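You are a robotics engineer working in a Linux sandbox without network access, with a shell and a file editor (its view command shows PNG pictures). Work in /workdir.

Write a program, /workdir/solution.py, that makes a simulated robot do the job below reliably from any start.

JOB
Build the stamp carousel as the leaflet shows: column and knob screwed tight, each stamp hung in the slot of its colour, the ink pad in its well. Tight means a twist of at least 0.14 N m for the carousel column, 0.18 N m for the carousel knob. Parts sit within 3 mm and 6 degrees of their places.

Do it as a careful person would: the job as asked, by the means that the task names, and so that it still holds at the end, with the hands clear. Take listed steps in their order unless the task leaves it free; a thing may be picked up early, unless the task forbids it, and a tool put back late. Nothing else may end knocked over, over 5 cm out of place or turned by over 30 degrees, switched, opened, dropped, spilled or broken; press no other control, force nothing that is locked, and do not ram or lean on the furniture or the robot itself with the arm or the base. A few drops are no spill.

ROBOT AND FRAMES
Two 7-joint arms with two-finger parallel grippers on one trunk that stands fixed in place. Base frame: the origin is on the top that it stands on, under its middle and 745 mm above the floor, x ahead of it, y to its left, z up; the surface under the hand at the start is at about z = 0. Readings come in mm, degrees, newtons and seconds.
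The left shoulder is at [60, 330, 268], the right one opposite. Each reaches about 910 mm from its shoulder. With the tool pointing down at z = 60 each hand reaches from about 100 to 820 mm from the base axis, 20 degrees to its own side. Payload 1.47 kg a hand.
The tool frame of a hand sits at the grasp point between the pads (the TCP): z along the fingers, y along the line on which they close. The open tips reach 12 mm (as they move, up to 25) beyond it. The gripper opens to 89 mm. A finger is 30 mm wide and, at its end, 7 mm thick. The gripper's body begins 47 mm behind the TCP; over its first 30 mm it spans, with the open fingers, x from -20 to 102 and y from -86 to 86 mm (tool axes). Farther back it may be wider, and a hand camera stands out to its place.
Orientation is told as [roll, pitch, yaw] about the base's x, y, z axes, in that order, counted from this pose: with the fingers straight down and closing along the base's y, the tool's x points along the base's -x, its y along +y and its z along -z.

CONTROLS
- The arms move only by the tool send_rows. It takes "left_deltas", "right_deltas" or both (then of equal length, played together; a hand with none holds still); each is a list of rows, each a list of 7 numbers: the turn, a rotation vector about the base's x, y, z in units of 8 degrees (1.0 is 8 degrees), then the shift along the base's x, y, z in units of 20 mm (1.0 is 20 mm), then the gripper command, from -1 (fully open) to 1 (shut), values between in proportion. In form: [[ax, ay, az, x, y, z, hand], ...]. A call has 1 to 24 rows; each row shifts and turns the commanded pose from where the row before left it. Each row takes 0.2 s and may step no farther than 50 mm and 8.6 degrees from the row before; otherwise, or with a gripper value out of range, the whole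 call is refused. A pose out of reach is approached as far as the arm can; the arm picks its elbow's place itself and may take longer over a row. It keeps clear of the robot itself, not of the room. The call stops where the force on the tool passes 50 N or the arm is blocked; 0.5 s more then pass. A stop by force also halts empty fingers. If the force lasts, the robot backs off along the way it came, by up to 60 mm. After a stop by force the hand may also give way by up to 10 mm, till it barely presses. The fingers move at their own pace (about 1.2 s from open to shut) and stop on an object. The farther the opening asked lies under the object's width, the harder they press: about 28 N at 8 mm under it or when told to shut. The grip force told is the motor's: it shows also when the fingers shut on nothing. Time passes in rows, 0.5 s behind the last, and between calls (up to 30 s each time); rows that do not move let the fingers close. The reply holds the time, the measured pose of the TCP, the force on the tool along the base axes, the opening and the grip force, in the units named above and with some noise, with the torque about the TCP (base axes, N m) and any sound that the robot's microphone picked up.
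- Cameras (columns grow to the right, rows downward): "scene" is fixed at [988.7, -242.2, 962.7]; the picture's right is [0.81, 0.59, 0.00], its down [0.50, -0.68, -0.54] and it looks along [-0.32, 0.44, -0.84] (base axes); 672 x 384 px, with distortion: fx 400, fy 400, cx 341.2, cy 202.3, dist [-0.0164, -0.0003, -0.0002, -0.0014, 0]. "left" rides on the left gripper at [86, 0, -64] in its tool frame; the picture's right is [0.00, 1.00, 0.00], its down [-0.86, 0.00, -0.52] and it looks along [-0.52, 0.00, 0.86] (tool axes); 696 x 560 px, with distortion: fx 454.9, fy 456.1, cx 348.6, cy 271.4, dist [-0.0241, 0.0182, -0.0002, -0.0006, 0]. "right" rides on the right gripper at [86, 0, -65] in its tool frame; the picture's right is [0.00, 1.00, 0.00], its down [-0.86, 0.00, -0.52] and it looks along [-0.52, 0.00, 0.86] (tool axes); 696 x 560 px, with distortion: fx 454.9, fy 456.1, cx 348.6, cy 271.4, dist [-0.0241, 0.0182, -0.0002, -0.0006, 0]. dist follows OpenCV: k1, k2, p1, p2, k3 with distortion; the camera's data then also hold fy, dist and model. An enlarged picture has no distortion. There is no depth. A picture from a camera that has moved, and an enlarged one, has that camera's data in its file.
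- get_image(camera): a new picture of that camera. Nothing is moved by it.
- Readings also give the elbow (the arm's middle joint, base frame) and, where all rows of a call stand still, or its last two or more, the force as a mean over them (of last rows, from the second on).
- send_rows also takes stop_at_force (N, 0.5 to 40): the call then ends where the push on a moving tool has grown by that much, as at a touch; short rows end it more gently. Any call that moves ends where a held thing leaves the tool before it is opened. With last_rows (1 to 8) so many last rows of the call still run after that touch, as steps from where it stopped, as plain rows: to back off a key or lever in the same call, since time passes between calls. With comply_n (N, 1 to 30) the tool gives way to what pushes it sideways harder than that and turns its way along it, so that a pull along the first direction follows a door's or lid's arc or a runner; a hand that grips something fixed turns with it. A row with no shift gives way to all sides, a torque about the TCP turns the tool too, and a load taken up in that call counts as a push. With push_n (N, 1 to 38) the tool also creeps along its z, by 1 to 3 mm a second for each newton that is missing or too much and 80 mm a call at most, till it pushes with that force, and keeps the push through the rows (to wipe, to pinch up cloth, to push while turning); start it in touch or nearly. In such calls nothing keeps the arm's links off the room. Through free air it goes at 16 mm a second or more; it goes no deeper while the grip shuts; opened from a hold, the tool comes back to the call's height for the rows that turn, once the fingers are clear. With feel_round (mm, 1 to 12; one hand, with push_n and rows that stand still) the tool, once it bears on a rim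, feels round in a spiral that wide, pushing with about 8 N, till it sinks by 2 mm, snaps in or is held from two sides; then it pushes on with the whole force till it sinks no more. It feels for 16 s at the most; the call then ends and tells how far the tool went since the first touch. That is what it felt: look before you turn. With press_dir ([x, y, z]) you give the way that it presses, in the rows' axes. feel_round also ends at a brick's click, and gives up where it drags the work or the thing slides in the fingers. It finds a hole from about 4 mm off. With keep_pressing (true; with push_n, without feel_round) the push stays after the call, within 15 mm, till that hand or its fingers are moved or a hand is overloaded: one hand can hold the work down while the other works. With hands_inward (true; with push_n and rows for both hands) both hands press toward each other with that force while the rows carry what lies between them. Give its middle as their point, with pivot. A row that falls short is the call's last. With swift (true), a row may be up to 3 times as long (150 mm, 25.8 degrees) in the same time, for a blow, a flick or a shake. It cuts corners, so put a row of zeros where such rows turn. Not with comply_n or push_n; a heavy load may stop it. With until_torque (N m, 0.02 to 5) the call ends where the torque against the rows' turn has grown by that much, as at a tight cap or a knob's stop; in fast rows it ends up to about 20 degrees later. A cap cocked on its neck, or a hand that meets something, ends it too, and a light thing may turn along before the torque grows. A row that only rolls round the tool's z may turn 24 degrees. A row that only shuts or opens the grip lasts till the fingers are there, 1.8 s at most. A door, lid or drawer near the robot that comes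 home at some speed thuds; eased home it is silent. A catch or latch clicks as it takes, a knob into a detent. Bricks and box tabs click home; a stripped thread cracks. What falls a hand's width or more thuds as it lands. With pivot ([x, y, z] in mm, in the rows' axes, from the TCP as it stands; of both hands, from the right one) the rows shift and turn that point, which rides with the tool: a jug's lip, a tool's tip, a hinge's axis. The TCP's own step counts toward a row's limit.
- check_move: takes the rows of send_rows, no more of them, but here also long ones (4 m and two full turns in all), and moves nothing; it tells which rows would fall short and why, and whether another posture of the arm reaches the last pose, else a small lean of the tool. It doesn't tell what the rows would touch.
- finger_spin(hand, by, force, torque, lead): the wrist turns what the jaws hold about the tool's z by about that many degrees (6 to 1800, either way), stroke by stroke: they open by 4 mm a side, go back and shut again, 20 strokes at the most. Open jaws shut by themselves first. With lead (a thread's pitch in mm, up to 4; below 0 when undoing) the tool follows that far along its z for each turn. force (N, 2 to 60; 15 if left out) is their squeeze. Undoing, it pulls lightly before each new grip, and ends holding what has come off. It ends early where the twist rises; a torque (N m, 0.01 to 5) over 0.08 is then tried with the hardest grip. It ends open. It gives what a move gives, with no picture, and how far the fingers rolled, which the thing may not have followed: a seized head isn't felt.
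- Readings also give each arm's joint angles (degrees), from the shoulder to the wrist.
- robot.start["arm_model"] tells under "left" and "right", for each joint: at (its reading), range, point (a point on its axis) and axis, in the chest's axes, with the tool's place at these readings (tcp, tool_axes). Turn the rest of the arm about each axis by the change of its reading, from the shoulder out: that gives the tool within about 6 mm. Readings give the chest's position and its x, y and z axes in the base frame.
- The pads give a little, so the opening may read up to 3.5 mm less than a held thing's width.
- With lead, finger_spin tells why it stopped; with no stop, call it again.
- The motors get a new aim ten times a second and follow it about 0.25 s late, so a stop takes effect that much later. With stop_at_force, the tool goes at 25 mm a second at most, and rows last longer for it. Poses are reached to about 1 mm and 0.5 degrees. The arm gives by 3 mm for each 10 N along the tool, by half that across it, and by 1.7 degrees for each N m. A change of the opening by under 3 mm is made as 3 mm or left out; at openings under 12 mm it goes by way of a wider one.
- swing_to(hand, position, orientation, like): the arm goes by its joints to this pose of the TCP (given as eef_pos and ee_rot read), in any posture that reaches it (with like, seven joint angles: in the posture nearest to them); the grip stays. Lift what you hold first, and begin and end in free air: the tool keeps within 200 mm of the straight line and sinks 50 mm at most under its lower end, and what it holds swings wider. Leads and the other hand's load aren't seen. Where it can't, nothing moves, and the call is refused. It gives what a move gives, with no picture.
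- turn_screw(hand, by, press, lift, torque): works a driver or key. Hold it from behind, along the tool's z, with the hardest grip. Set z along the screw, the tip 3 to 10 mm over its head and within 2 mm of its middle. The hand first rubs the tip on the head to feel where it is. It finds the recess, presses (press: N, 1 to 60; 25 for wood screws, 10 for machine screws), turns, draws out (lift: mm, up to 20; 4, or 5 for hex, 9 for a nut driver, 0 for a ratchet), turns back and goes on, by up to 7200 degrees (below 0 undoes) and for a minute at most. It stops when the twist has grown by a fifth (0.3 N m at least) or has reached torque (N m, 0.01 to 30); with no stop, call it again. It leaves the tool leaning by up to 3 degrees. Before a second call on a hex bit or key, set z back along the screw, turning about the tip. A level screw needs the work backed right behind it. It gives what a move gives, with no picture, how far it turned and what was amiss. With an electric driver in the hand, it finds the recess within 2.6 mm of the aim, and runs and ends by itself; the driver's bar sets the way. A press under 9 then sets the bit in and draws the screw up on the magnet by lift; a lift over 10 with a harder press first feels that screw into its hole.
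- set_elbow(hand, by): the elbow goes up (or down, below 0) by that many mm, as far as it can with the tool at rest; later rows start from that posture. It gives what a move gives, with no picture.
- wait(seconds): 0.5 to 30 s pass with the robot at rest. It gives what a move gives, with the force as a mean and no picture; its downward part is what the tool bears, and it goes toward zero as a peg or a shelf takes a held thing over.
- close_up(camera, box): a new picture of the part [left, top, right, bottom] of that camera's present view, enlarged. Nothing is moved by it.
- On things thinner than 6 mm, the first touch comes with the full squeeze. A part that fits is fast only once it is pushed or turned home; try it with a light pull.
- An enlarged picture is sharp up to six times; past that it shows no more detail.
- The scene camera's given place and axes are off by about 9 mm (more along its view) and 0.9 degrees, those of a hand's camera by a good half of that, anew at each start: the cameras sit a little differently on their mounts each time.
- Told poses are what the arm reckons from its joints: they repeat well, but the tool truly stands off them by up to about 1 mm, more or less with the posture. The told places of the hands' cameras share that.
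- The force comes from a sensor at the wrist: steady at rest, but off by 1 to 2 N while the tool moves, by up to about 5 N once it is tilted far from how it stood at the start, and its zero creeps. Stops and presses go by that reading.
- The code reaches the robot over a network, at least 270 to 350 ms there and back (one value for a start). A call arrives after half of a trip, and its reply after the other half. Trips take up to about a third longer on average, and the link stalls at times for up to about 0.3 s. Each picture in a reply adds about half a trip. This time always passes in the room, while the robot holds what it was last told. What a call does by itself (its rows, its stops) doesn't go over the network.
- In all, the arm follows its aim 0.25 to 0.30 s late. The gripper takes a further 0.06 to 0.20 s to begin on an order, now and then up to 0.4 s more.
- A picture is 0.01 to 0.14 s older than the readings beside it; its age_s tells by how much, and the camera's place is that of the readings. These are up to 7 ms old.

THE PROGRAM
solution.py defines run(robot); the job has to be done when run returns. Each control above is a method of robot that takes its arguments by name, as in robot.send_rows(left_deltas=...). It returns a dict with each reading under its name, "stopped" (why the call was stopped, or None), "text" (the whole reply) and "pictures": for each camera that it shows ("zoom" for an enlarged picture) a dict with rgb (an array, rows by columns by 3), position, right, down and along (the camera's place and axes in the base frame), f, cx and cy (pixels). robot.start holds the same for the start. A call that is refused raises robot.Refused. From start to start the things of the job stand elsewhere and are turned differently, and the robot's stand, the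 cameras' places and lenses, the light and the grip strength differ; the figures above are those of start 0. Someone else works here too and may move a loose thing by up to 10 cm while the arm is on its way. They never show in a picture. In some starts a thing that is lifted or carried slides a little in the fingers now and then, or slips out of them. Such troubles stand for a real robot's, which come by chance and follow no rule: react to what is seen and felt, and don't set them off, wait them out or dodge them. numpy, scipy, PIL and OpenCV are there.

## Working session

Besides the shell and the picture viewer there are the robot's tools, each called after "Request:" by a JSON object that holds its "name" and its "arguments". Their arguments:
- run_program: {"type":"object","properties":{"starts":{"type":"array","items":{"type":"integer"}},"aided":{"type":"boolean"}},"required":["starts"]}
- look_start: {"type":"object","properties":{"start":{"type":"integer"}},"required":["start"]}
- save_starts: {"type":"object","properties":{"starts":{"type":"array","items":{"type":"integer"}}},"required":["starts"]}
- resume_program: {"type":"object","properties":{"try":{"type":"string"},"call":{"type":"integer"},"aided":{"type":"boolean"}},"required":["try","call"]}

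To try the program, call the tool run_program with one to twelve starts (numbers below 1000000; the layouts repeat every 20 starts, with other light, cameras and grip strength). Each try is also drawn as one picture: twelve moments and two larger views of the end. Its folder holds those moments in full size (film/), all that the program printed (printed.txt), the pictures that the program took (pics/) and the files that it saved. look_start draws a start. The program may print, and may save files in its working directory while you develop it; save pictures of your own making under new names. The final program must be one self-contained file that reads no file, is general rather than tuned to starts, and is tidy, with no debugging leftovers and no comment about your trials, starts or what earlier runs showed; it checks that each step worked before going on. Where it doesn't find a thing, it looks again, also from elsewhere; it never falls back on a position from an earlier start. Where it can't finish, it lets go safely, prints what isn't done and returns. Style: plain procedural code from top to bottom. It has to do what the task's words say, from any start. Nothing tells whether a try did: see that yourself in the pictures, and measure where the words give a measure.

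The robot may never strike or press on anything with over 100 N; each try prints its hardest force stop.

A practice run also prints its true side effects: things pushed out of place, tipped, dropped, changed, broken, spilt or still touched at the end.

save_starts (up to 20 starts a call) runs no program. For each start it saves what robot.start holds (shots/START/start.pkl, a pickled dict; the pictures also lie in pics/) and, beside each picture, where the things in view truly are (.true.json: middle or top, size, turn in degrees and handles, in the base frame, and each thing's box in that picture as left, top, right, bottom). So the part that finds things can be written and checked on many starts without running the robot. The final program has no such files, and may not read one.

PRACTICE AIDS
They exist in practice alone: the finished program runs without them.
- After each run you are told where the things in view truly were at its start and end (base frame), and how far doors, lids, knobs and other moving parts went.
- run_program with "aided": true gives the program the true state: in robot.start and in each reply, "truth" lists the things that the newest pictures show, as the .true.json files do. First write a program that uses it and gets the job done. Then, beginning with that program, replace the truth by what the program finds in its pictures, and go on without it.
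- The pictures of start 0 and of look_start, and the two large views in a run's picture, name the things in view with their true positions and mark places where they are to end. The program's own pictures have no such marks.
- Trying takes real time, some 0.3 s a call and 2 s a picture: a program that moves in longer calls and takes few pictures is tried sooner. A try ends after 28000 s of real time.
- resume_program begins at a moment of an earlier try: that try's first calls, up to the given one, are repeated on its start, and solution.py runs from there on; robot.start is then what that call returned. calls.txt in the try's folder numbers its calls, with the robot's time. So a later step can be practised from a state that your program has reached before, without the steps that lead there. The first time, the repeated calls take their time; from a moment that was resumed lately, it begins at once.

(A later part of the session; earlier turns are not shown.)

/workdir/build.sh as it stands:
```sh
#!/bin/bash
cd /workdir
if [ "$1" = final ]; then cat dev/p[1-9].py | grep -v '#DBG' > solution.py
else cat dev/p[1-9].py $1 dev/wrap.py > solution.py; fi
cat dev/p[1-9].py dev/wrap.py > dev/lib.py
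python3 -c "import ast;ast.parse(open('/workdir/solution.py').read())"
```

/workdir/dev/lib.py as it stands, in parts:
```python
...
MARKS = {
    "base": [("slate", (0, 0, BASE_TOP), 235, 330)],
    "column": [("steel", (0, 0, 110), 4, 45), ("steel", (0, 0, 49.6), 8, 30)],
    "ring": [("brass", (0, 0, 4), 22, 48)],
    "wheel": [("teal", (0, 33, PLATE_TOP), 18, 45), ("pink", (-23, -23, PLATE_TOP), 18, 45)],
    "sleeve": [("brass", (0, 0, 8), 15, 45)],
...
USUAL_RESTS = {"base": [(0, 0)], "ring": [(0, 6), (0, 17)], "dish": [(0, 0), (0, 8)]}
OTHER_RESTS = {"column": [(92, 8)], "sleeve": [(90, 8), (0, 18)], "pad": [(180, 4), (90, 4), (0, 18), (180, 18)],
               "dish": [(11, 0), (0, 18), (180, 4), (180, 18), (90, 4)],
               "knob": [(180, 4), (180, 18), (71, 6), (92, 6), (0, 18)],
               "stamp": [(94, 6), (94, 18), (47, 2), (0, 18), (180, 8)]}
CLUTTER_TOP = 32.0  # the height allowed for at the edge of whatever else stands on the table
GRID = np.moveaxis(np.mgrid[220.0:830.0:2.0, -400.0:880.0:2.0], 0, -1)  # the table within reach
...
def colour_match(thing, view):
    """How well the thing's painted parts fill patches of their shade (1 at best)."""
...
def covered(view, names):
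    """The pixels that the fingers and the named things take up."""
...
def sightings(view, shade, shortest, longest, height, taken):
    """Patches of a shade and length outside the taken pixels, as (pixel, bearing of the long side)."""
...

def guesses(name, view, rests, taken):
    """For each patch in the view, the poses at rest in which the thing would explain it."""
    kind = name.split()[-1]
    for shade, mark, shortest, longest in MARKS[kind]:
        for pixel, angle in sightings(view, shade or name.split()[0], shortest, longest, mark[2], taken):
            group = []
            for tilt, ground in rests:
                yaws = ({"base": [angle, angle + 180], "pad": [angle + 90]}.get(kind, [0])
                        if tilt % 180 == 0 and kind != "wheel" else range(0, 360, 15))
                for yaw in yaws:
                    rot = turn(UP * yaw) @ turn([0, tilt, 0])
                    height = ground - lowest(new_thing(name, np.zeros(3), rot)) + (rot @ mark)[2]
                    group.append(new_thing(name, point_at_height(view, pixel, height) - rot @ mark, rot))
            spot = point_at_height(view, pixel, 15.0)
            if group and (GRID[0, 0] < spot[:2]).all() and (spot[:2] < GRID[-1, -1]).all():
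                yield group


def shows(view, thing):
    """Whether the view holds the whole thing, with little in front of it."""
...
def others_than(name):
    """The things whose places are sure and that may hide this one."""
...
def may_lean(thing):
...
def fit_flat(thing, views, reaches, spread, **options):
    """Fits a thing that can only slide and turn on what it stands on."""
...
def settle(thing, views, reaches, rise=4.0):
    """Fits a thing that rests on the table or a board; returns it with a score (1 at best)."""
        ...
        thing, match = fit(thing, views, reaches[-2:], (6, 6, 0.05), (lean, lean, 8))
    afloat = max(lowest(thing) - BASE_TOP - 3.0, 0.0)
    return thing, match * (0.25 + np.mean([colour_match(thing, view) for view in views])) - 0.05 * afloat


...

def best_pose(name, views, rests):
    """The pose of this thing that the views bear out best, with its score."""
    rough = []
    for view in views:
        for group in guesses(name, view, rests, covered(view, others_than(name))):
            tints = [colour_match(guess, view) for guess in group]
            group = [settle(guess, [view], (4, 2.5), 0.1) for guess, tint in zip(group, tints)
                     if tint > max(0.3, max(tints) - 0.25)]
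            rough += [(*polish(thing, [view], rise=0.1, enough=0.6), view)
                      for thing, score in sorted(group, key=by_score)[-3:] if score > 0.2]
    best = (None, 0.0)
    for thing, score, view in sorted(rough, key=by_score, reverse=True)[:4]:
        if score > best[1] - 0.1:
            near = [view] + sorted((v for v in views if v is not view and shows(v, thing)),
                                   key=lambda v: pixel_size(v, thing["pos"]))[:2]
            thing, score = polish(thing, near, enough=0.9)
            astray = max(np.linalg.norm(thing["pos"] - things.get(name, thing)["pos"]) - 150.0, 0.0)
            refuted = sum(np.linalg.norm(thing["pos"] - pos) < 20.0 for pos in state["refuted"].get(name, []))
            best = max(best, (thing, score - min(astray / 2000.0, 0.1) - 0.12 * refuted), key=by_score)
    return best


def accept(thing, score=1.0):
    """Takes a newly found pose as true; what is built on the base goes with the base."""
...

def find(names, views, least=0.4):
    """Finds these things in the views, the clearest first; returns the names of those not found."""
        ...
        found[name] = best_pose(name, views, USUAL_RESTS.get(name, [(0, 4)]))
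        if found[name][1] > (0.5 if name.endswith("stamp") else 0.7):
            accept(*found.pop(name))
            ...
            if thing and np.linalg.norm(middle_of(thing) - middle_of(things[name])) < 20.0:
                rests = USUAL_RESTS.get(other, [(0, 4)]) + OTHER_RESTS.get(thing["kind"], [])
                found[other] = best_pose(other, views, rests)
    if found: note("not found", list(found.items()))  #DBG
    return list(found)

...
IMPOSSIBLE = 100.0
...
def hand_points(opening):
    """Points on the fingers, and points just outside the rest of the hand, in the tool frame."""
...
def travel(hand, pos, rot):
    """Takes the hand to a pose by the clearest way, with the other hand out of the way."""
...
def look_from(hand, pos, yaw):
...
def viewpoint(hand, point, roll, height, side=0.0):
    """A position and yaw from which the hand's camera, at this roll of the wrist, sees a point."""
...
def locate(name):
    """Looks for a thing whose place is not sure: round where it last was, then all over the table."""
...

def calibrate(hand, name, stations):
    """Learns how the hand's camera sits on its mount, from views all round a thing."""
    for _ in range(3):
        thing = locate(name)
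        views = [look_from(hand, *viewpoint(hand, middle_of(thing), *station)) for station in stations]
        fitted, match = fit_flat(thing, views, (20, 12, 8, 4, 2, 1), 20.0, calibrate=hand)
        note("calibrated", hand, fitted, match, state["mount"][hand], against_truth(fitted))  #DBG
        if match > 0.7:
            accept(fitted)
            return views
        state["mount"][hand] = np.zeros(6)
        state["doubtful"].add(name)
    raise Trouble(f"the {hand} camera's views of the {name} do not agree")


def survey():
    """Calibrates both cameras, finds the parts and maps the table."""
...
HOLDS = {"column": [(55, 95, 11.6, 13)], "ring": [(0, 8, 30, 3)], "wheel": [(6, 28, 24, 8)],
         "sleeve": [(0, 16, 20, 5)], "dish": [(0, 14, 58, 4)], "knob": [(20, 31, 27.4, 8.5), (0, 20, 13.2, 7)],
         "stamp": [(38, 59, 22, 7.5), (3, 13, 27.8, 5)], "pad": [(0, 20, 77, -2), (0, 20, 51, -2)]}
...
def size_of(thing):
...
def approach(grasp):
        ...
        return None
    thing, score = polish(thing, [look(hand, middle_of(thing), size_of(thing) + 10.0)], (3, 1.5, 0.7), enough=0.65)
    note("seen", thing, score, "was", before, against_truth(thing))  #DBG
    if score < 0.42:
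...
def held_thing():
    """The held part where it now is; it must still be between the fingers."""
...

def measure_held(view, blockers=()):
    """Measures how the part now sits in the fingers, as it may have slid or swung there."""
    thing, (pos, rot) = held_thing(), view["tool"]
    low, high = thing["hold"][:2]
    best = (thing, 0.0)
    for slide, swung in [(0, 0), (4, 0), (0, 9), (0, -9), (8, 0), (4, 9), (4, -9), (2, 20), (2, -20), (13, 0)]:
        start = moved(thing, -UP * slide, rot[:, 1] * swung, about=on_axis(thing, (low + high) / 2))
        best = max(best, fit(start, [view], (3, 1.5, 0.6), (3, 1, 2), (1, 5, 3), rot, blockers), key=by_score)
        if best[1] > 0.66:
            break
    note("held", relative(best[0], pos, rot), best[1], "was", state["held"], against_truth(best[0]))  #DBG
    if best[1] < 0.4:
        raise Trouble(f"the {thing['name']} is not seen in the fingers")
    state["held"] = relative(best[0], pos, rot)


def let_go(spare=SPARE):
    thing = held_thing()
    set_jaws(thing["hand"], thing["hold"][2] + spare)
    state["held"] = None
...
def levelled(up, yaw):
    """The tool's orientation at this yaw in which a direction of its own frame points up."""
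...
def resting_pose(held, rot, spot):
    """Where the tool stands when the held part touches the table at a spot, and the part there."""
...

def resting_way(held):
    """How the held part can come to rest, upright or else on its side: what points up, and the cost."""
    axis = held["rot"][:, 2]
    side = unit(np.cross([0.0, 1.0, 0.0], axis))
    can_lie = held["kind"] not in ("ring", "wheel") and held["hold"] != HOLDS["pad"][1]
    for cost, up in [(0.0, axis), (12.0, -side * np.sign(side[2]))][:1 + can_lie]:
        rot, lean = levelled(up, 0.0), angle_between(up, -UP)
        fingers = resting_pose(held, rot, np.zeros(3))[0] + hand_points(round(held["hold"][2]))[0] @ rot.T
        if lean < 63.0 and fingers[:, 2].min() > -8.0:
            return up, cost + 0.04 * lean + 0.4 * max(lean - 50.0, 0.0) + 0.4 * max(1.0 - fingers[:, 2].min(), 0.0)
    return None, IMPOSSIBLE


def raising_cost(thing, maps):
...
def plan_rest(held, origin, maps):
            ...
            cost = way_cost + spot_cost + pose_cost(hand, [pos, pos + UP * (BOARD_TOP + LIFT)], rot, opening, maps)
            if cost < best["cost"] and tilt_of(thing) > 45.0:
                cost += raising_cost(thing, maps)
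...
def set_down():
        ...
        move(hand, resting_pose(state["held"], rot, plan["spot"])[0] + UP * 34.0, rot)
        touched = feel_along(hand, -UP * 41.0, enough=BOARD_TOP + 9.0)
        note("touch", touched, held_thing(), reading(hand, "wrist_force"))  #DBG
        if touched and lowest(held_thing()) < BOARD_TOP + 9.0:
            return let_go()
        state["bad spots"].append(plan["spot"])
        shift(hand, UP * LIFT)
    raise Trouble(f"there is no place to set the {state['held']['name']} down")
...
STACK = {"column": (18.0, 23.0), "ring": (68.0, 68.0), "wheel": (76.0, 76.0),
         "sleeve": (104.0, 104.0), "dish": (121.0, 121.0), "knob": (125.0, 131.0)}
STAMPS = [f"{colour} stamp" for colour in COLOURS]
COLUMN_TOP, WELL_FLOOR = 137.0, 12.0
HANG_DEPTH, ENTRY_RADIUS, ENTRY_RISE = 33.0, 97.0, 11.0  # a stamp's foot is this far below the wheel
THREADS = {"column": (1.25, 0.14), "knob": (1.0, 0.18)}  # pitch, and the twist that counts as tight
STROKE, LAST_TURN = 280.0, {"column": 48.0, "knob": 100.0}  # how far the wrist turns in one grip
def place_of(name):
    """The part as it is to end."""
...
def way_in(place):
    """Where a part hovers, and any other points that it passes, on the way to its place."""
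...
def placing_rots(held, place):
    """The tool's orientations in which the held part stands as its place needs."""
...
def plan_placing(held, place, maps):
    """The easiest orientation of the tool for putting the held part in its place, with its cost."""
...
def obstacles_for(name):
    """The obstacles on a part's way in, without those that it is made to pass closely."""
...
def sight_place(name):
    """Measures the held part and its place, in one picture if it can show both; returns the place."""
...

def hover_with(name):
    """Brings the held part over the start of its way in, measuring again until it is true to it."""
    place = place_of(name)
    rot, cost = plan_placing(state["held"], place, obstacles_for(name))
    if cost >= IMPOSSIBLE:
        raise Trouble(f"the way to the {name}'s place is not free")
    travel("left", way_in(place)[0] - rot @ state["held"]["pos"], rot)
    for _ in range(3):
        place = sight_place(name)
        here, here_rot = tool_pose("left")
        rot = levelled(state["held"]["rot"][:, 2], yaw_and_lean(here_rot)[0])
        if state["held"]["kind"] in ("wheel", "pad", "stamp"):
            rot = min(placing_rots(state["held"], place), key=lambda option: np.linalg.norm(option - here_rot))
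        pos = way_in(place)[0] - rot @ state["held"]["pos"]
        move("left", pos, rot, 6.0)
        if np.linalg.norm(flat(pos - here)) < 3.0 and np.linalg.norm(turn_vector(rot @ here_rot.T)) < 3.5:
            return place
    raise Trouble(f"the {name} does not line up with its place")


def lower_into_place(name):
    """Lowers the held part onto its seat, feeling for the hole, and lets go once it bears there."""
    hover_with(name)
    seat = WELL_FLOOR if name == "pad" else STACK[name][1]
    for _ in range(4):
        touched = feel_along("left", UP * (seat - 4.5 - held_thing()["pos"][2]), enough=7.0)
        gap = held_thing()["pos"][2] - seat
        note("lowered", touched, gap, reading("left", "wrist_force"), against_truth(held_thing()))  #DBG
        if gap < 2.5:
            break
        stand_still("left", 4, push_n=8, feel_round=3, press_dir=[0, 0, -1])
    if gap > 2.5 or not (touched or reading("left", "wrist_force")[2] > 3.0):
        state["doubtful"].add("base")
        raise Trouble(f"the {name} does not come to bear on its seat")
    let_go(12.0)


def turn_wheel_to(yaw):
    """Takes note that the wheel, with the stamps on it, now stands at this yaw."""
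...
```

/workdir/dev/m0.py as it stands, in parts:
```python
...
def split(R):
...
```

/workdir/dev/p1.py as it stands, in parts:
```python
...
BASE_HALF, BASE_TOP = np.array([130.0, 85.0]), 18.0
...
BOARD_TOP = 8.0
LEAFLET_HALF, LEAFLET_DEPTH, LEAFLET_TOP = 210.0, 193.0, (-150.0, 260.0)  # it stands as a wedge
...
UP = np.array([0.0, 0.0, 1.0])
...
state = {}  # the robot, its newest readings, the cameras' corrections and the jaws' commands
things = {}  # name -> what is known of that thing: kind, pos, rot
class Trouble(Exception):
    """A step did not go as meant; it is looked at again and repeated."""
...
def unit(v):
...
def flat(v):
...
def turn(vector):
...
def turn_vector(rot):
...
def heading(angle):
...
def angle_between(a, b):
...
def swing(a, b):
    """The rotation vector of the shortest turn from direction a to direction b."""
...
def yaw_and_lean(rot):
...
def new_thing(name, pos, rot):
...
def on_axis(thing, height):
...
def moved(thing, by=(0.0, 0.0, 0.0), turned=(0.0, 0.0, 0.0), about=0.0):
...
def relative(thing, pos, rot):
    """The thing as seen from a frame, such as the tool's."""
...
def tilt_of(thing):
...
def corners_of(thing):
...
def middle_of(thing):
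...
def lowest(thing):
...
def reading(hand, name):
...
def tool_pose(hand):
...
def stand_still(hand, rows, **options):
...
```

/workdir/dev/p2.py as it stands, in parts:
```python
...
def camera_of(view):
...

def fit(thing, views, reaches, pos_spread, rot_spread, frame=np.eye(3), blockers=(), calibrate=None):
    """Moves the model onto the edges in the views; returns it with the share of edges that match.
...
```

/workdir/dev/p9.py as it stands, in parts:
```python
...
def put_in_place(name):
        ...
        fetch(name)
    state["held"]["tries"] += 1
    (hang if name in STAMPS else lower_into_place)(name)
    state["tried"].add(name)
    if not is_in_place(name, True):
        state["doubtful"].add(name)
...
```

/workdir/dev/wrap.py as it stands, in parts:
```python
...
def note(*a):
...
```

```bash
cd /workdir && for s in 1 16 19; do grep -E "column|leaflet" runs/022_start$s/out.txt | head -8 | cut -c1-170; echo; done; grep -h "found <column" runs/02[12]*/out.txt | awk '$1<40' | cut -c1-110 | head -30
```

```text
23 50s leaflet [0.81 <leaflet [358.0 222.0 0.0] t0.0>0 y-2.0>] <leaflet [360.0 236.4 -0.0] t0.0>-95 y-1.7> 0.60
33 77s found <column [226.6 112.2 11.7] t87.3>-75 y-6.0> 0.95 E[-192.6 34.9 -52.6] t0 y0.0
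33 77s TROUBLE the hands cannot get at the column
38 116s not found [[column [<column [355.8 -204.1 26.7] t98.4>-173 y45.7> 0.49]]]
38 116s not found [[column [<column [355.8 -204.1 26.7] t98.4>-173 y45.7> 0.49]]]
41 139s found <column [438.4 19.2 4.7] t0.2>68 y0.1> 0.80 E[3.4 -0.6 -2.8] t0 y0.0
41 139s plan column direct left [55 95 11.60 13] 0 0.01 [438.5 19.5 91.7] [120.00 [-0.2 0.1 0.0]]
44 145s seen <column [435.3 19.3 8.5] t0.3>-27 y0.6> 0.80 was <column [438.4 19.2 4.7] t0.2>68 y0.1> E[0.5 -0.8 1.0] t0 y0.0

22 52s leaflet [0.86 <leaflet [360.0 242.0 0.0] t0.0>0 y0.0>] <leaflet [358.6 251.4 -0.0] t0.0>-70 y-1.0> 0.52
32 82s found <column [293.2 73.8 18.8] t98.4>-110 y71.2> 0.84 E[-162.3 -1.4 -56.9] t0 y0.0
32 82s TROUBLE the hands cannot get at the column
37 122s not found [[column [<column [355.1 82.1 13.5] t84.1>-91 y-140.9> 0.35]]]
37 122s not found [[column [<column [355.1 82.1 13.5] t84.1>-91 y-140.9> 0.35]]]
40 132s found <column [437.0 17.5 8.1] t0.4>180 y-0.1> 0.81 E[1.5 -2.5 0.6] t0 y0.0
40 132s plan column direct left [55 95 11.60 13] 0 0.01 [436.3 17.5 95.1] [180.00 [-0.0 -0.4 0.0]]
43 138s seen <column [435.9 19.0 7.1] t0.2>164 y2.8> 0.79 was <column [437.0 17.5 8.1] t0.4>180 y-0.1> E[0.6 -1.0 -0.4] t0 y0.0

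23 51s leaflet [0.92 <leaflet [354.0 240.0 0.0] t0.0>0 y0.0>] <leaflet [355.4 241.6 -0.0] t0.0>-80 y0.2> 0.60
33 79s found <column [329.0 72.9 20.5] t92.1>-119 y60.5> 0.95 E[-134.8 0.9 -48.6] t0 y0.0
33 79s TROUBLE the hands cannot get at the column
38 119s found <column [526.2 37.3 68.7] t124.7>-159 y7.7> 0.71 E[45.4 0.1 -32.1] t0 y0.0
38 119s plan column relay left [55 95 11.60 13] 35 3.97 [455.5 10.7 35.9] [-159.42 [12.3 -32.8 0.0]]
41 131s seen <column [517.7 35.8 90.1] t135.4>-160 y6.9> 0.24 was <column [526.2 37.3 68.7] t124.7>-159 y7.7> E[43.5 1.4 -19.3] t0 y0.0
41 131s found <column [235.6 15.6 27.4] t100.8>-30 y120.7> 0.78 E[-148.6 -33.2 -50.8] t0 y0.0
41 131s TROUBLE the hands cannot get at the column

32 78s found <column [436.0 20.3 8.1] t0.4>-160 y-2.0> 0.71 E[0.6 0.2 0.6] t0 y0.0
36 107s found <column [435.4 19.7 6.4] t0.0>33 y-3.5> 1.00 E[0.5 -0.3 -1.1] t0 y0.0
33 79s found <column [423.2 16.7 9.4] t0.2>-64 y0.9> 0.77 E[0.3 0.5 1.9] t0 y3.0
37 116s found <column [422.4 16.5 8.8] t0.6>-53 y1.1> 1.00 E[-0.3 0.0 1.3] t0 y3.0
32 80s found <column [433.1 20.7 8.6] t0.3>-5 y-0.7> 0.69 E[-1.6 0.7 1.1] t0 y0.0
36 117s found <column [434.6 20.4 6.8] t0.3>-54 y-1.4> 1.00 E[-0.2 0.1 -0.7] t0 y0.0
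33 81s found <column [433.8 19.9 9.8] t0.5>-58 y-0.4> 0.68 E[-0.9 -0.5 2.3] t0 y0.0
37 118s found <column [435.3 20.7 9.4] t0.6>-87 y-1.3> 1.00 E[0.3 0.1 1.9] t0 y0.0
32 79s found <column [433.9 20.5 10.1] t0.5>-29 y-1.2> 0.75 E[-0.6 0.2 2.6] t0 y0.0
36 105s found <column [434.1 20.8 7.2] t0.4>-44 y-1.7> 1.00 E[-0.5 0.5 -0.3] t0 y0.0
32 80s found <column [433.6 19.1 10.6] t0.5>3 y-1.6> 0.65 E[-0.9 -0.8 3.1] t0 y0.0
36 112s found <column [434.9 21.4 8.9] t0.6>36 y-2.6> 1.00 E[0.4 1.7 1.4] t0 y0.0
33 77s found <column [226.6 112.2 11.7] t87.3>-75 y-6.0> 0.95 E[-192.6 34.9 -52.6] t0 y0.0
31 75s found <column [435.9 21.2 9.4] t0.5>-83 y-0.7> 0.79 E[0.9 0.8 1.9] t0 y0.0
35 109s found <column [435.0 20.0 9.8] t0.6>-60 y-0.1> 1.00 E[0.3 -0.5 2.3] t0 y0.0
33 80s found <column [437.0 21.0 11.1] t0.1>-129 y2.5> 0.73 E[2.0 0.9 3.6] t0 y0.0
37 117s found <column [434.4 19.9 7.1] t0.2>-2 y2.6> 1.00 E[-0.4 -0.1 -0.4] t0 y0.0
32 82s found <column [293.2 73.8 18.8] t98.4>-110 y71.2> 0.84 E[-162.3 -1.4 -56.9] t0 y0.0
33 79s found <column [329.0 72.9 20.5] t92.1>-119 y60.5> 0.95 E[-134.8 0.9 -48.6] t0 y0.0
38 119s found <column [526.2 37.3 68.7] t124.7>-159 y7.7> 0.71 E[45.4 0.1 -32.1] t0 y0.0
33 80s found <column [435.8 20.3 9.7] t0.4>-103 y1.8> 0.71 E[0.7 -0.1 2.2] t0 y0.0
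37 117s found <column [434.8 19.6 8.9] t0.5>-91 y2.0> 1.00 E[-0.2 -0.9 1.4] t0 y0.0
33 78s found <column [420.8 8.5 9.6] t0.4>-132 y-4.6> 0.80 E[0.6 -0.8 2.1] t0 y6.0
37 115s found <column [420.0 8.7 7.4] t0.1>0 y-8.6> 1.00 E[0.0 -0.3 -0.1] t0 y6.0
31 77s found <column [435.2 19.7 10.6] t0.3>-76 y3.5> 0.78 E[0.3 -0.6 3.1] t0 y0.0
35 114s found <column [435.1 19.5 10.0] t0.5>-70 y3.5> 1.00 E[0.3 -1.0 2.5] t0 y0.0
34 81s found <column [434.4 19.5 8.7] t0.4>-54 y2.8> 0.81 E[-0.4 -0.9 1.2] t0 y0.0
38 118s found <column [434.9 19.7 10.0] t0.5>-45 y2.8> 1.00 E[0.3 -0.7 2.5] t0 y0.0
```

```bash
cd /workdir && cp -r dev /tmp/dev_before_ctx6 && python3 - <<'E'
from ed import *
# --- base end for end
fun('calibrate', '''
def calibrate(hand, name, stations):
    """Learns how the hand's camera sits on its mount, from views all round a thing."""
    for _ in range(3):
        thing = locate(name)
        views = [look_from(hand, *viewpoint(hand, middle_of(thing), *station)) for station in stations]
        for start in (thing, moved(thing, turned=UP * 180.0, about=middle_of(thing)))[:1 + (name == "base")]:
            fitted, match = fit_flat(start, views, (20, 12, 8, 4, 2, 1), 20.0, calibrate=hand)
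            note("calibrated", hand, fitted, match, state["mount"][hand], against_truth(fitted))  #DBG
            if match > 0.77:
                accept(fitted)
                return views
            state["mount"][hand] = np.zeros(6)
        state["doubtful"].add(name)
    raise Trouble(f"the {hand} camera's views of the {name} do not agree")
''')
fun('guesses', '''
def guesses(name, view, rests, taken):
    """For each patch in the view, the poses at rest in which the thing would explain it."""
    kind = name.split()[-1]
    for shade, mark, shortest, longest in MARKS[kind]:
        for pixel, angle in sightings(view, shade or name.split()[0], shortest, longest, mark[2], taken):
            level_yaws = {"base": [angle, angle + 180], "pad": [angle + 90], "wheel": range(0, 360, 15)}.get(kind, [0])
            if name == "base" and name in things:  # a push does not turn it end for end
                level_yaws = [yaw for yaw in level_yaws if heading(yaw) @ things[name]["rot"][:, 0] >= 0.0]
            group = []
            for tilt, ground in rests:
                for yaw in range(0, 360, 15) if tilt % 180 else level_yaws:
                    rot = turn(UP * yaw) @ turn([0, tilt, 0])
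                    height = ground - lowest(new_thing(name, np.zeros(3), rot)) + (rot @ mark)[2]
                    group.append(new_thing(name, point_at_height(view, pixel, height) - rot @ mark, rot))
            if group and on_open_table(point_at_height(view, pixel, 15.0)):
                yield group
''')
rep('''def guesses(name, view''', '''def on_open_table(point):
    """Whether a point is on the table's grid and not behind the leaflet's lower edge."""
    if "leaflet" in things:
        ahead, across, _ = (point - things["leaflet"]["pos"]) @ things["leaflet"]["rot"]
        if ahead < -8.0 and abs(across) < LEAFLET_HALF:
            return False
    return (GRID[0, 0] < point[:2]).all() and (point[:2] < GRID[-1, -1]).all()


def guesses(name, view''')
fun('polish', '''
def grounded(thing, view, expected):
    """The thing, moved along the line of sight onto the surface that it most likely rests on."""
    axis, leans = thing["rot"][:, 2], 2.5 < tilt_of(thing) < 177.5
    if not leans:
        thing = moved(thing, turned=swing(axis, UP * np.sign(axis[2])), about=middle_of(thing))
    height = (2.0 * lowest(thing) + expected) / 3.0 - 2.0 * (leans and tilt_of(thing) < 20.0)
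    level = min(LEVELS, key=lambda level: abs(level - height))
    sight = middle_of(thing) - camera_of(view)[0]
    return moved(thing, sight * (level - lowest(thing)) / sight[2])


def polish(thing, views, reaches=(3, 1.5), rise=4.0, enough=0.75):
    """Settles the thing again from nearby poses, as long as that gives a better score."""
    expected, best, last = lowest(thing), settle(thing, views, reaches, rise), -1.0
    while last + 0.03 < best[1] < enough:
        thing, last = best
        mark = thing["pos"] + thing["rot"] @ MARKS[thing["kind"]][0][1]
        sight = unit(mark - camera_of(views[0])[0])
        starts = [moved(thing, by=sight * rise * step) for step in (-2.2, -1.1, 1.1, 2.2) if rise > 1.0]
        if may_lean(thing):
            starts += [moved(thing, turned=axis * 7.0, about=mark) for axis in (*np.eye(3), *-np.eye(3))]
        best = max([best] + [settle(start, views, reaches, rise) for start in starts], key=by_score)
    if rise > 1.0:
        thing, score = settle(grounded(best[0], views[0], expected), views, reaches[-2:], 1e-3)
        if score > best[1] - 0.15:
            return thing, max(score, best[1])
    return best
''')
rep('''CLUTTER_TOP = 32.0''', '''LEVELS = (0.0, BOARD_TOP, 17.3)  # what things rest on: the table, a board, the ring's supports or the base
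CLUTTER_TOP = 32.0''')
fun('best_pose', '''
def best_pose(name, views, rests):
    """The pose of this thing that the views bear out best, with its score."""
    rough = []
    for view in views:
        for group in guesses(name, view, rests, covered(view, others_than(name))):
            tints = [colour_match(guess, view) for guess in group]
            group = [settle(guess, [view], (4, 2.5), 0.1) for guess, tint in zip(group, tints)
                     if tint > max(0.3, max(tints) - 0.25)]
            rough += [(*polish(thing, [view], rise=0.1, enough=0.6), view)
                      for thing, score in sorted(group, key=by_score)[-3:] if score > 0.2]
    best = (None, 0.0)
    for thing, score, view in sorted(rough, key=by_score, reverse=True)[:4]:
        if score > best[1] - 0.1:
            near = [view] + sorted((v for v in views if v is not view and shows(v, thing)),
                                   key=lambda v: pixel_size(v, thing["pos"]))[:2]
            thing, score = polish(thing, near, enough=0.9)
            astray = max(np.linalg.norm(thing["pos"] - things.get(name, thing)["pos"]) - 150.0, 0.0)
            refuted = sum(np.linalg.norm(thing["pos"] - pos) < 20.0 for pos in state["refuted"].get(name, []))
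            best = max(best, (thing, score - min(astray / 2000.0, 0.1) - 0.12 * refuted), key=by_score)
    return best
''')
rep('''    afloat = max(lowest(thing) - BASE_TOP - 3.0, 0.0)
    return thing, match * (0.25 + np.mean([colour_match(thing, view) for view in views])) - 0.05 * afloat
''','''    if thing["kind"] != "base":
        match *= on_open_table(middle_of(thing)) * min(
            in_picture(views[0], project(views[0], corners_of(thing))).mean() / 0.75, 1.0)
    afloat = max(lowest(thing) - BASE_TOP - 3.0, 0.0)
    return thing, match * (0.25 + np.mean([colour_match(thing, view) for view in views])) - 0.05 * afloat
''')
rep('''        if found[name][1] > (0.5 if name.endswith("stamp") else 0.7):''','''        if found[name][1] > SURE_SCORES.get(name.split()[-1], 0.7):''')
rep('''LEVELS = (0.0''','''SURE_SCORES = {"stamp": 0.5, "column": 0.55, "knob": 0.95}  # below these, the other ways to rest are tried too
LEVELS = (0.0''')
E
grep -n "SURE_SCORES\|LEVELS" dev/p*.py | cut -c1-120; grep -h "found <knob" runs/022*/out.txt | grep -v " 1.00 " | cut -c1-120 | head -20; grep -h "seen <knob" runs/022*/out.txt | sed -E 's/.*> ([01]\.[0-9]+) was.*(t[0-9]+) y.*/\1\2/' | tr '\n' ' '
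```

```text
dev/p3.py:32:SURE_SCORES = {"stamp": 0.5, "column": 0.55, "knob": 0.95}  # below these, the other ways to rest are tried
dev/p3.py:33:LEVELS = (0.0, BOARD_TOP, 17.3)  # what things rest on: the table, a board, the ring's supports or the base
dev/p3.py:205:    level = min(LEVELS, key=lambda level: abs(level - height))
dev/p3.py:266:        if found[name][1] > SURE_SCORES.get(name.split()[-1], 0.7):
33 77s found <knob [714.6 -146.2 1.4] t0.1>-27 y0.1> 0.85 E[-0.4 0.8 1.4] t0 y-106.0
31 75s found <knob [698.8 -146.6 1.0] t0.1>-48 y-0.1> 0.95 E[0.8 -0.7 1.0] t0 y-159.0
199 474s found <knob [580.0 -213.9 35.1] t179.8>-55 y-179.9> 0.85 E[0.0 1.1 3.1] t180 y147.0
214 522s found <knob [576.1 -206.6 32.9] t179.5>-30 y-179.8> 0.85 E[-0.8 1.3 0.9] t180 y151.0
235 570s found <knob [497.5 -57.2 23.5] t94.8>101 y-23.5> 0.74 E[-0.5 -0.5 0.1] t94 y167.0
33 80s found <knob [747.4 -173.3 36.3] t179.4>49 y-179.8> 0.67 E[0.5 -2.1 4.3] t180 y-26.0
181 428s found <knob [747.8 -176.4 35.0] t179.6>83 y-179.9> 0.86 E[-1.2 -4.2 3.0] t180 y-29.0
196 463s found <knob [750.8 -172.5 37.0] t179.9>-75 y-179.9> 0.75 E[-0.2 -1.6 5.0] t180 y-29.0
32 82s found <knob [680.0 -58.6 8.9] t0.3>-20 y0.0> 0.75 E[0.0 -1.6 0.9] t0 y173.0
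33 79s found <knob [687.0 -44.6 8.7] t0.2>-32 y0.1> 0.75 E[-0.9 2.4 0.7] t0 y-178.0
33 80s found <knob [603.5 -102.2 10.4] t0.5>90 y0.1> 1.02 E[0.5 -1.0 2.4] t0 y-169.0
33 78s found <knob [678.3 -62.9 11.0] t0.4>30 y0.5> 0.86 E[0.4 0.1 3.0] t0 y22.0
283 709s found <knob [630.4 -50.6 0.1] t0.8>72 y0.3> 0.77 E[0.4 3.6 -7.9] t180 y133.0
357 883s found <knob [671.1 -27.0 5.6] t72.0>90 y82.3> 0.69 E[-3.8 -13.7 -9.4] t70 y106.0
365 905s found <knob [680.6 -14.7 12.0] t70.8>109 y106.8> 0.94 E[0.8 -2.3 -2.8] t70 y106.0
31 77s found <knob [717.9 -58.4 2.9] t0.2>90 y0.0> 0.92 E[-0.1 0.6 2.9] t0 y40.0
34 81s found <knob [685.0 -69.0 8.8] t0.8>3 y-0.5> 0.83 E[-0.8 0.0 0.8] t0 y5.0
1.14t0 1.11t0 1.03t0 1.02t180 1.08t180 0.37t94 1.13t94 1.07t0 1.01t180 1.10t180 0.23t180 1.00t180 0.99t180 1.03t94 0.76t94 1.03t94 0.70t94 1.04t94 1.09t0 1.11t0 0.95t0 1.20t0 1.15t0 0.62t180 0.24t70 1.08t70 1.16t0 1.20t0 1.19t0 
```

```bash
cd /workdir && python3 - <<'E'
from ed import *
rep('''def find(names, views, least=0.4):''','''def all_rests(name):
    return USUAL_RESTS.get(name, [(0, 4)]) + OTHER_RESTS.get(name.split()[-1], [])


def find(names, views, least=0.4):''')
rep('''                rests = USUAL_RESTS.get(other, [(0, 4)]) + OTHER_RESTS.get(thing["kind"], [])
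                found[other] = best_pose(other, views, rests)
''','''                found[other] = best_pose(other, views, all_rests(other))
''')
rep('''    thing, score = polish(thing, [look(hand, middle_of(thing), size_of(thing) + 10.0)], (3, 1.5, 0.7), enough=0.65)
''','''    close = [look(hand, middle_of(thing), size_of(thing) + 10.0)]
    thing, score = polish(thing, close, (3, 1.5, 0.7), enough=0.65)
    if score < SURE_SCORES.get(thing["kind"], 0.7):
        rival = best_pose(name, [wide], all_rests(name))[0] or thing
        thing, score = max((thing, score), polish(rival, close, (3, 1.5, 0.7), enough=0.65), key=by_score)
''')
fun('measure_held','''
def measure_held(view, blockers=()):
    """Measures how the part now sits in the fingers, as it may have slid or swung there."""
    thing, (pos, rot) = held_thing(), view["tool"]
    pinched, length = on_axis(thing, np.mean(thing["hold"][:2])), 2.0 * size_of(thing)
    changes = [(slide, swung) for slide in (0, 4, 8, 13, 18, 24) for swung in (0, 7, -7, 14, -14, 24, -24)
               if slide < length / 3.0] + [(0, 180)] * (thing["kind"] == "knob")
    best = (thing, 0.0)
    for slide, swung in sorted(changes, key=lambda change: change[0] + min(abs(change[1]), 20) / 2.0):
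        start = moved(moved(thing, -UP * slide), turned=rot[:, 1] * swung, about=pinched)
        fitted, match = fit(start, [view], (3, 1.5, 0.6), (3, 1, 2), (1, 5, 3), rot, blockers)
        best = max(best, (fitted, match - 0.002 * np.linalg.norm(middle_of(fitted) - middle_of(thing))), key=by_score)
        if best[1] > 0.85:
            break
    note("held", relative(best[0], pos, rot), best[1], "was", state["held"], against_truth(best[0]))  #DBG
    if best[1] < 0.4:
        raise Trouble(f"the {thing['name']} is not seen in the fingers")
    state["held"] = relative(best[0], pos, rot)
''')
fun('resting_way','''
def resting_way(held):
    """How the held part can come to rest, upright, on its side or head down: what points up, and the cost."""
    axis = held["rot"][:, 2]
    side = unit(np.cross([0.0, 1.0, 0.0], axis))
    can_lie = held["kind"] not in ("ring", "wheel") and held["hold"] != HOLDS["pad"][1]
    for cost, up in [(0.0, axis)] + can_lie * [(12.0, -side * np.sign(side[2]))] + [(60.0, -axis)]:
        rot, lean = levelled(up, 0.0), angle_between(up, -UP)
        fingers = resting_pose(held, rot, np.zeros(3))[0] + hand_points(round(held["hold"][2]))[0] @ rot.T
        if lean < 63.0 and fingers[:, 2].min() > -8.0:
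            return up, cost + 0.04 * lean + 0.4 * max(lean - 50.0, 0.0) + 0.4 * max(1.0 - fingers[:, 2].min(), 0.0)
    return None, IMPOSSIBLE
''')
rep('''            if cost < best["cost"] and tilt_of(thing) > 45.0:''','''            if cost < best["cost"] and 45.0 < tilt_of(thing) < 135.0:''')
rep('''        touched = feel_along(hand, -UP * 41.0, enough=BOARD_TOP + 9.0)
''','''        touched = feel_along(hand, -UP * 60.0, enough=BOARD_TOP + 28.0)
''')
fun('hover_with','''
def hover_with(name):
    """Brings the held part over the start of its way in, measuring again until it is true to it."""
    place = place_of(name)
    for attempt in range(4):
        if not attempt or tilt_of(held_thing()) > 6.0:
            rot, cost = plan_placing(state["held"], place, obstacles_for(name))
            if cost >= IMPOSSIBLE:
                raise Trouble(f"the way to the {name}'s place is not free")
            travel("left", way_in(place)[0] - rot @ state["held"]["pos"], rot)
        place = sight_place(name)
        if tilt_of(held_thing()) > 6.0:
            continue
        here, here_rot = tool_pose("left")
        rot = levelled(state["held"]["rot"][:, 2], yaw_and_lean(here_rot)[0])
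        if state["held"]["kind"] in ("wheel", "pad", "stamp"):
            rot = min(placing_rots(state["held"], place), key=lambda option: np.linalg.norm(option - here_rot))
        pos = way_in(place)[0] - rot @ state["held"]["pos"]
        move("left", pos, rot, 6.0)
        if np.linalg.norm(flat(pos - here)) < 3.0 and np.linalg.norm(turn_vector(rot @ here_rot.T)) < 3.5:
            return place
    raise Trouble(f"the {name} does not line up with its place")
''')
fun('lower_into_place','''
def lower_into_place(name):
    """Lowers the held part onto its seat, feeling for the hole, and lets go once it bears there."""
    hover_with(name)
    seat, leeway = WELL_FLOOR if name == "pad" else STACK[name][1], LEEWAYS.get(name, 7.0)
    for _ in range(4):
        touched = feel_along("left", UP * (seat - 6.0 - held_thing()["pos"][2]), enough=8.5)
        gap = held_thing()["pos"][2] - seat
        note("lowered", touched, gap, reading("left", "wrist_force"), against_truth(held_thing()))  #DBG
        if gap < leeway:
            break
        if stand_still("left", 4, push_n=8, feel_round=3, press_dir=[0, 0, -1])["stopped"]:
            leeway = LEEWAYS.get(name, 7.0) + 1.5
    if gap >= leeway or not (touched or reading("left", "wrist_force")[2] > 3.0):
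        state["doubtful"].add("base")
        raise Trouble(f"the {name} does not come to bear on its seat")
    let_go(12.0)
''')
rep('''COLUMN_TOP, WELL_FLOOR = 137.0, 12.0
''','''COLUMN_TOP, WELL_FLOOR = 137.0, 12.0
LEEWAYS = {"column": 6.0, "knob": 3.0, "pad": 3.5}  # less than it stands high when it bears on a rim
''')
rep('''    state["held"]["tries"] += 1
    (hang if name in STAMPS else lower_into_place)(name)
    state["tried"].add(name)
''','''    state["held"]["tries"] += 1
    (hang if name in STAMPS else lower_into_place)(name)
''')
rep('''        if np.linalg.norm(flat(pos - here)) < 3.0 and np.linalg.norm(turn_vector(rot @ here_rot.T)) < 3.5:
            return place
''','''        if np.linalg.norm(flat(pos - here)) < 3.0 and np.linalg.norm(turn_vector(rot @ here_rot.T)) < 3.5:
            state["tried"].add(name)
            return place
''')
E
grep -n "tried" dev/p[69].py | cut -c1-140
```

```text
dev/p6.py:184:            state["tried"].add(name)
dev/p9.py:30:        if name in state["tried"] and is_in_place(name, False):
dev/p9.py:32:        state["tried"].discard(name)
dev/p9.py:114:        "placed": set(), "tried": set(), "doubtful": set(), "refuted": {}, "failed": {}, "bad spots": []})
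```

```bash
cd /workdir && python3 - <<'E'
from ed import *
rep('''        if touched and lowest(held_thing()) < BOARD_TOP + 9.0:
            return let_go()
''','''        if touched and lowest(held_thing()) < BOARD_TOP + 9.0:
            state["tried"].discard(planned["name"])
            return let_go()
''')
E
./build.sh && cat dev/t15.py && cd dev && timeout 500 python3 t15.py 1 13 2>&1 | tail -32 | cut -c1-150; nproc
```

```text
from off import *
import time
state['verbose']=0
for s in map(int,sys.argv[1:]):
    T,G=pickle.load(open('/workdir/dev/found%d.pkl'%s,'rb')); begin(FakeRobot); things.update(T); state['ground']=G
    out=[]
    for n in list(STACK)+sorted(STAMPS,key=ease_of)+['pad']:
        t0=time.time(); line=n[:4]+':'
        for k in range(4):
            g=plan_fetch(things[n],IMPOSSIBLE if k else 8.0)
            if g: line+=' D%d(%.1f+%.1f)'%(g['lean'],g['cost'],plan_placing(g['held'],place_of(n),obstacles_for(n))[1]); break
            g=plan_relay(things[n])
            if not g: line+=' FAIL'; break
            r=plan_rest(g['held'],things[n]['pos'],obstacles([n])); line+=' %s h%d l%d(%.1f)->%s t%d(%.1f)'%(g['hand'][0],HOLDS[things[n]['kind']].index(g['hold']),g['lean'],g['cost'],r['spot'][:2].astype(int),tilt_of(r['thing']),r['cost'])
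            th=r['thing']; things[n]=new_thing(n,th['pos']+UP*8,th['rot'])
        things[n]=place_of(n); state['placed'].add(n)
        if 'D0(0' not in line[:11] and 'D0(1' not in line[:11] and 'D0(2' not in line[:11]: out.append(line+(' [%.0fs]'%(time.time()-t0) if time.time()-t0>4 else ''))
    print(s,' | '.join(out),flush=True)
1 dish: D12(3.3+0.0) | knob: r h0 l15(0.6)->[544 -20] t0(5.4) D0(0.0+0.0) | red : D12(0.5+1.0) | blue: l h0 l0(2.5)->[512 628] t90(17.8) l h0 l45(3.3)
13 whee: D12(0.7+0.0) | dish: D20(4.9+0.1) | knob: r h1 l55(5.1)->[490 -60] t90(20.1) l h0 l55(4.8)->[482 -64] t0(4.9) D0(0.0+0.0) | purp: l h0 l0(5.5
2
```

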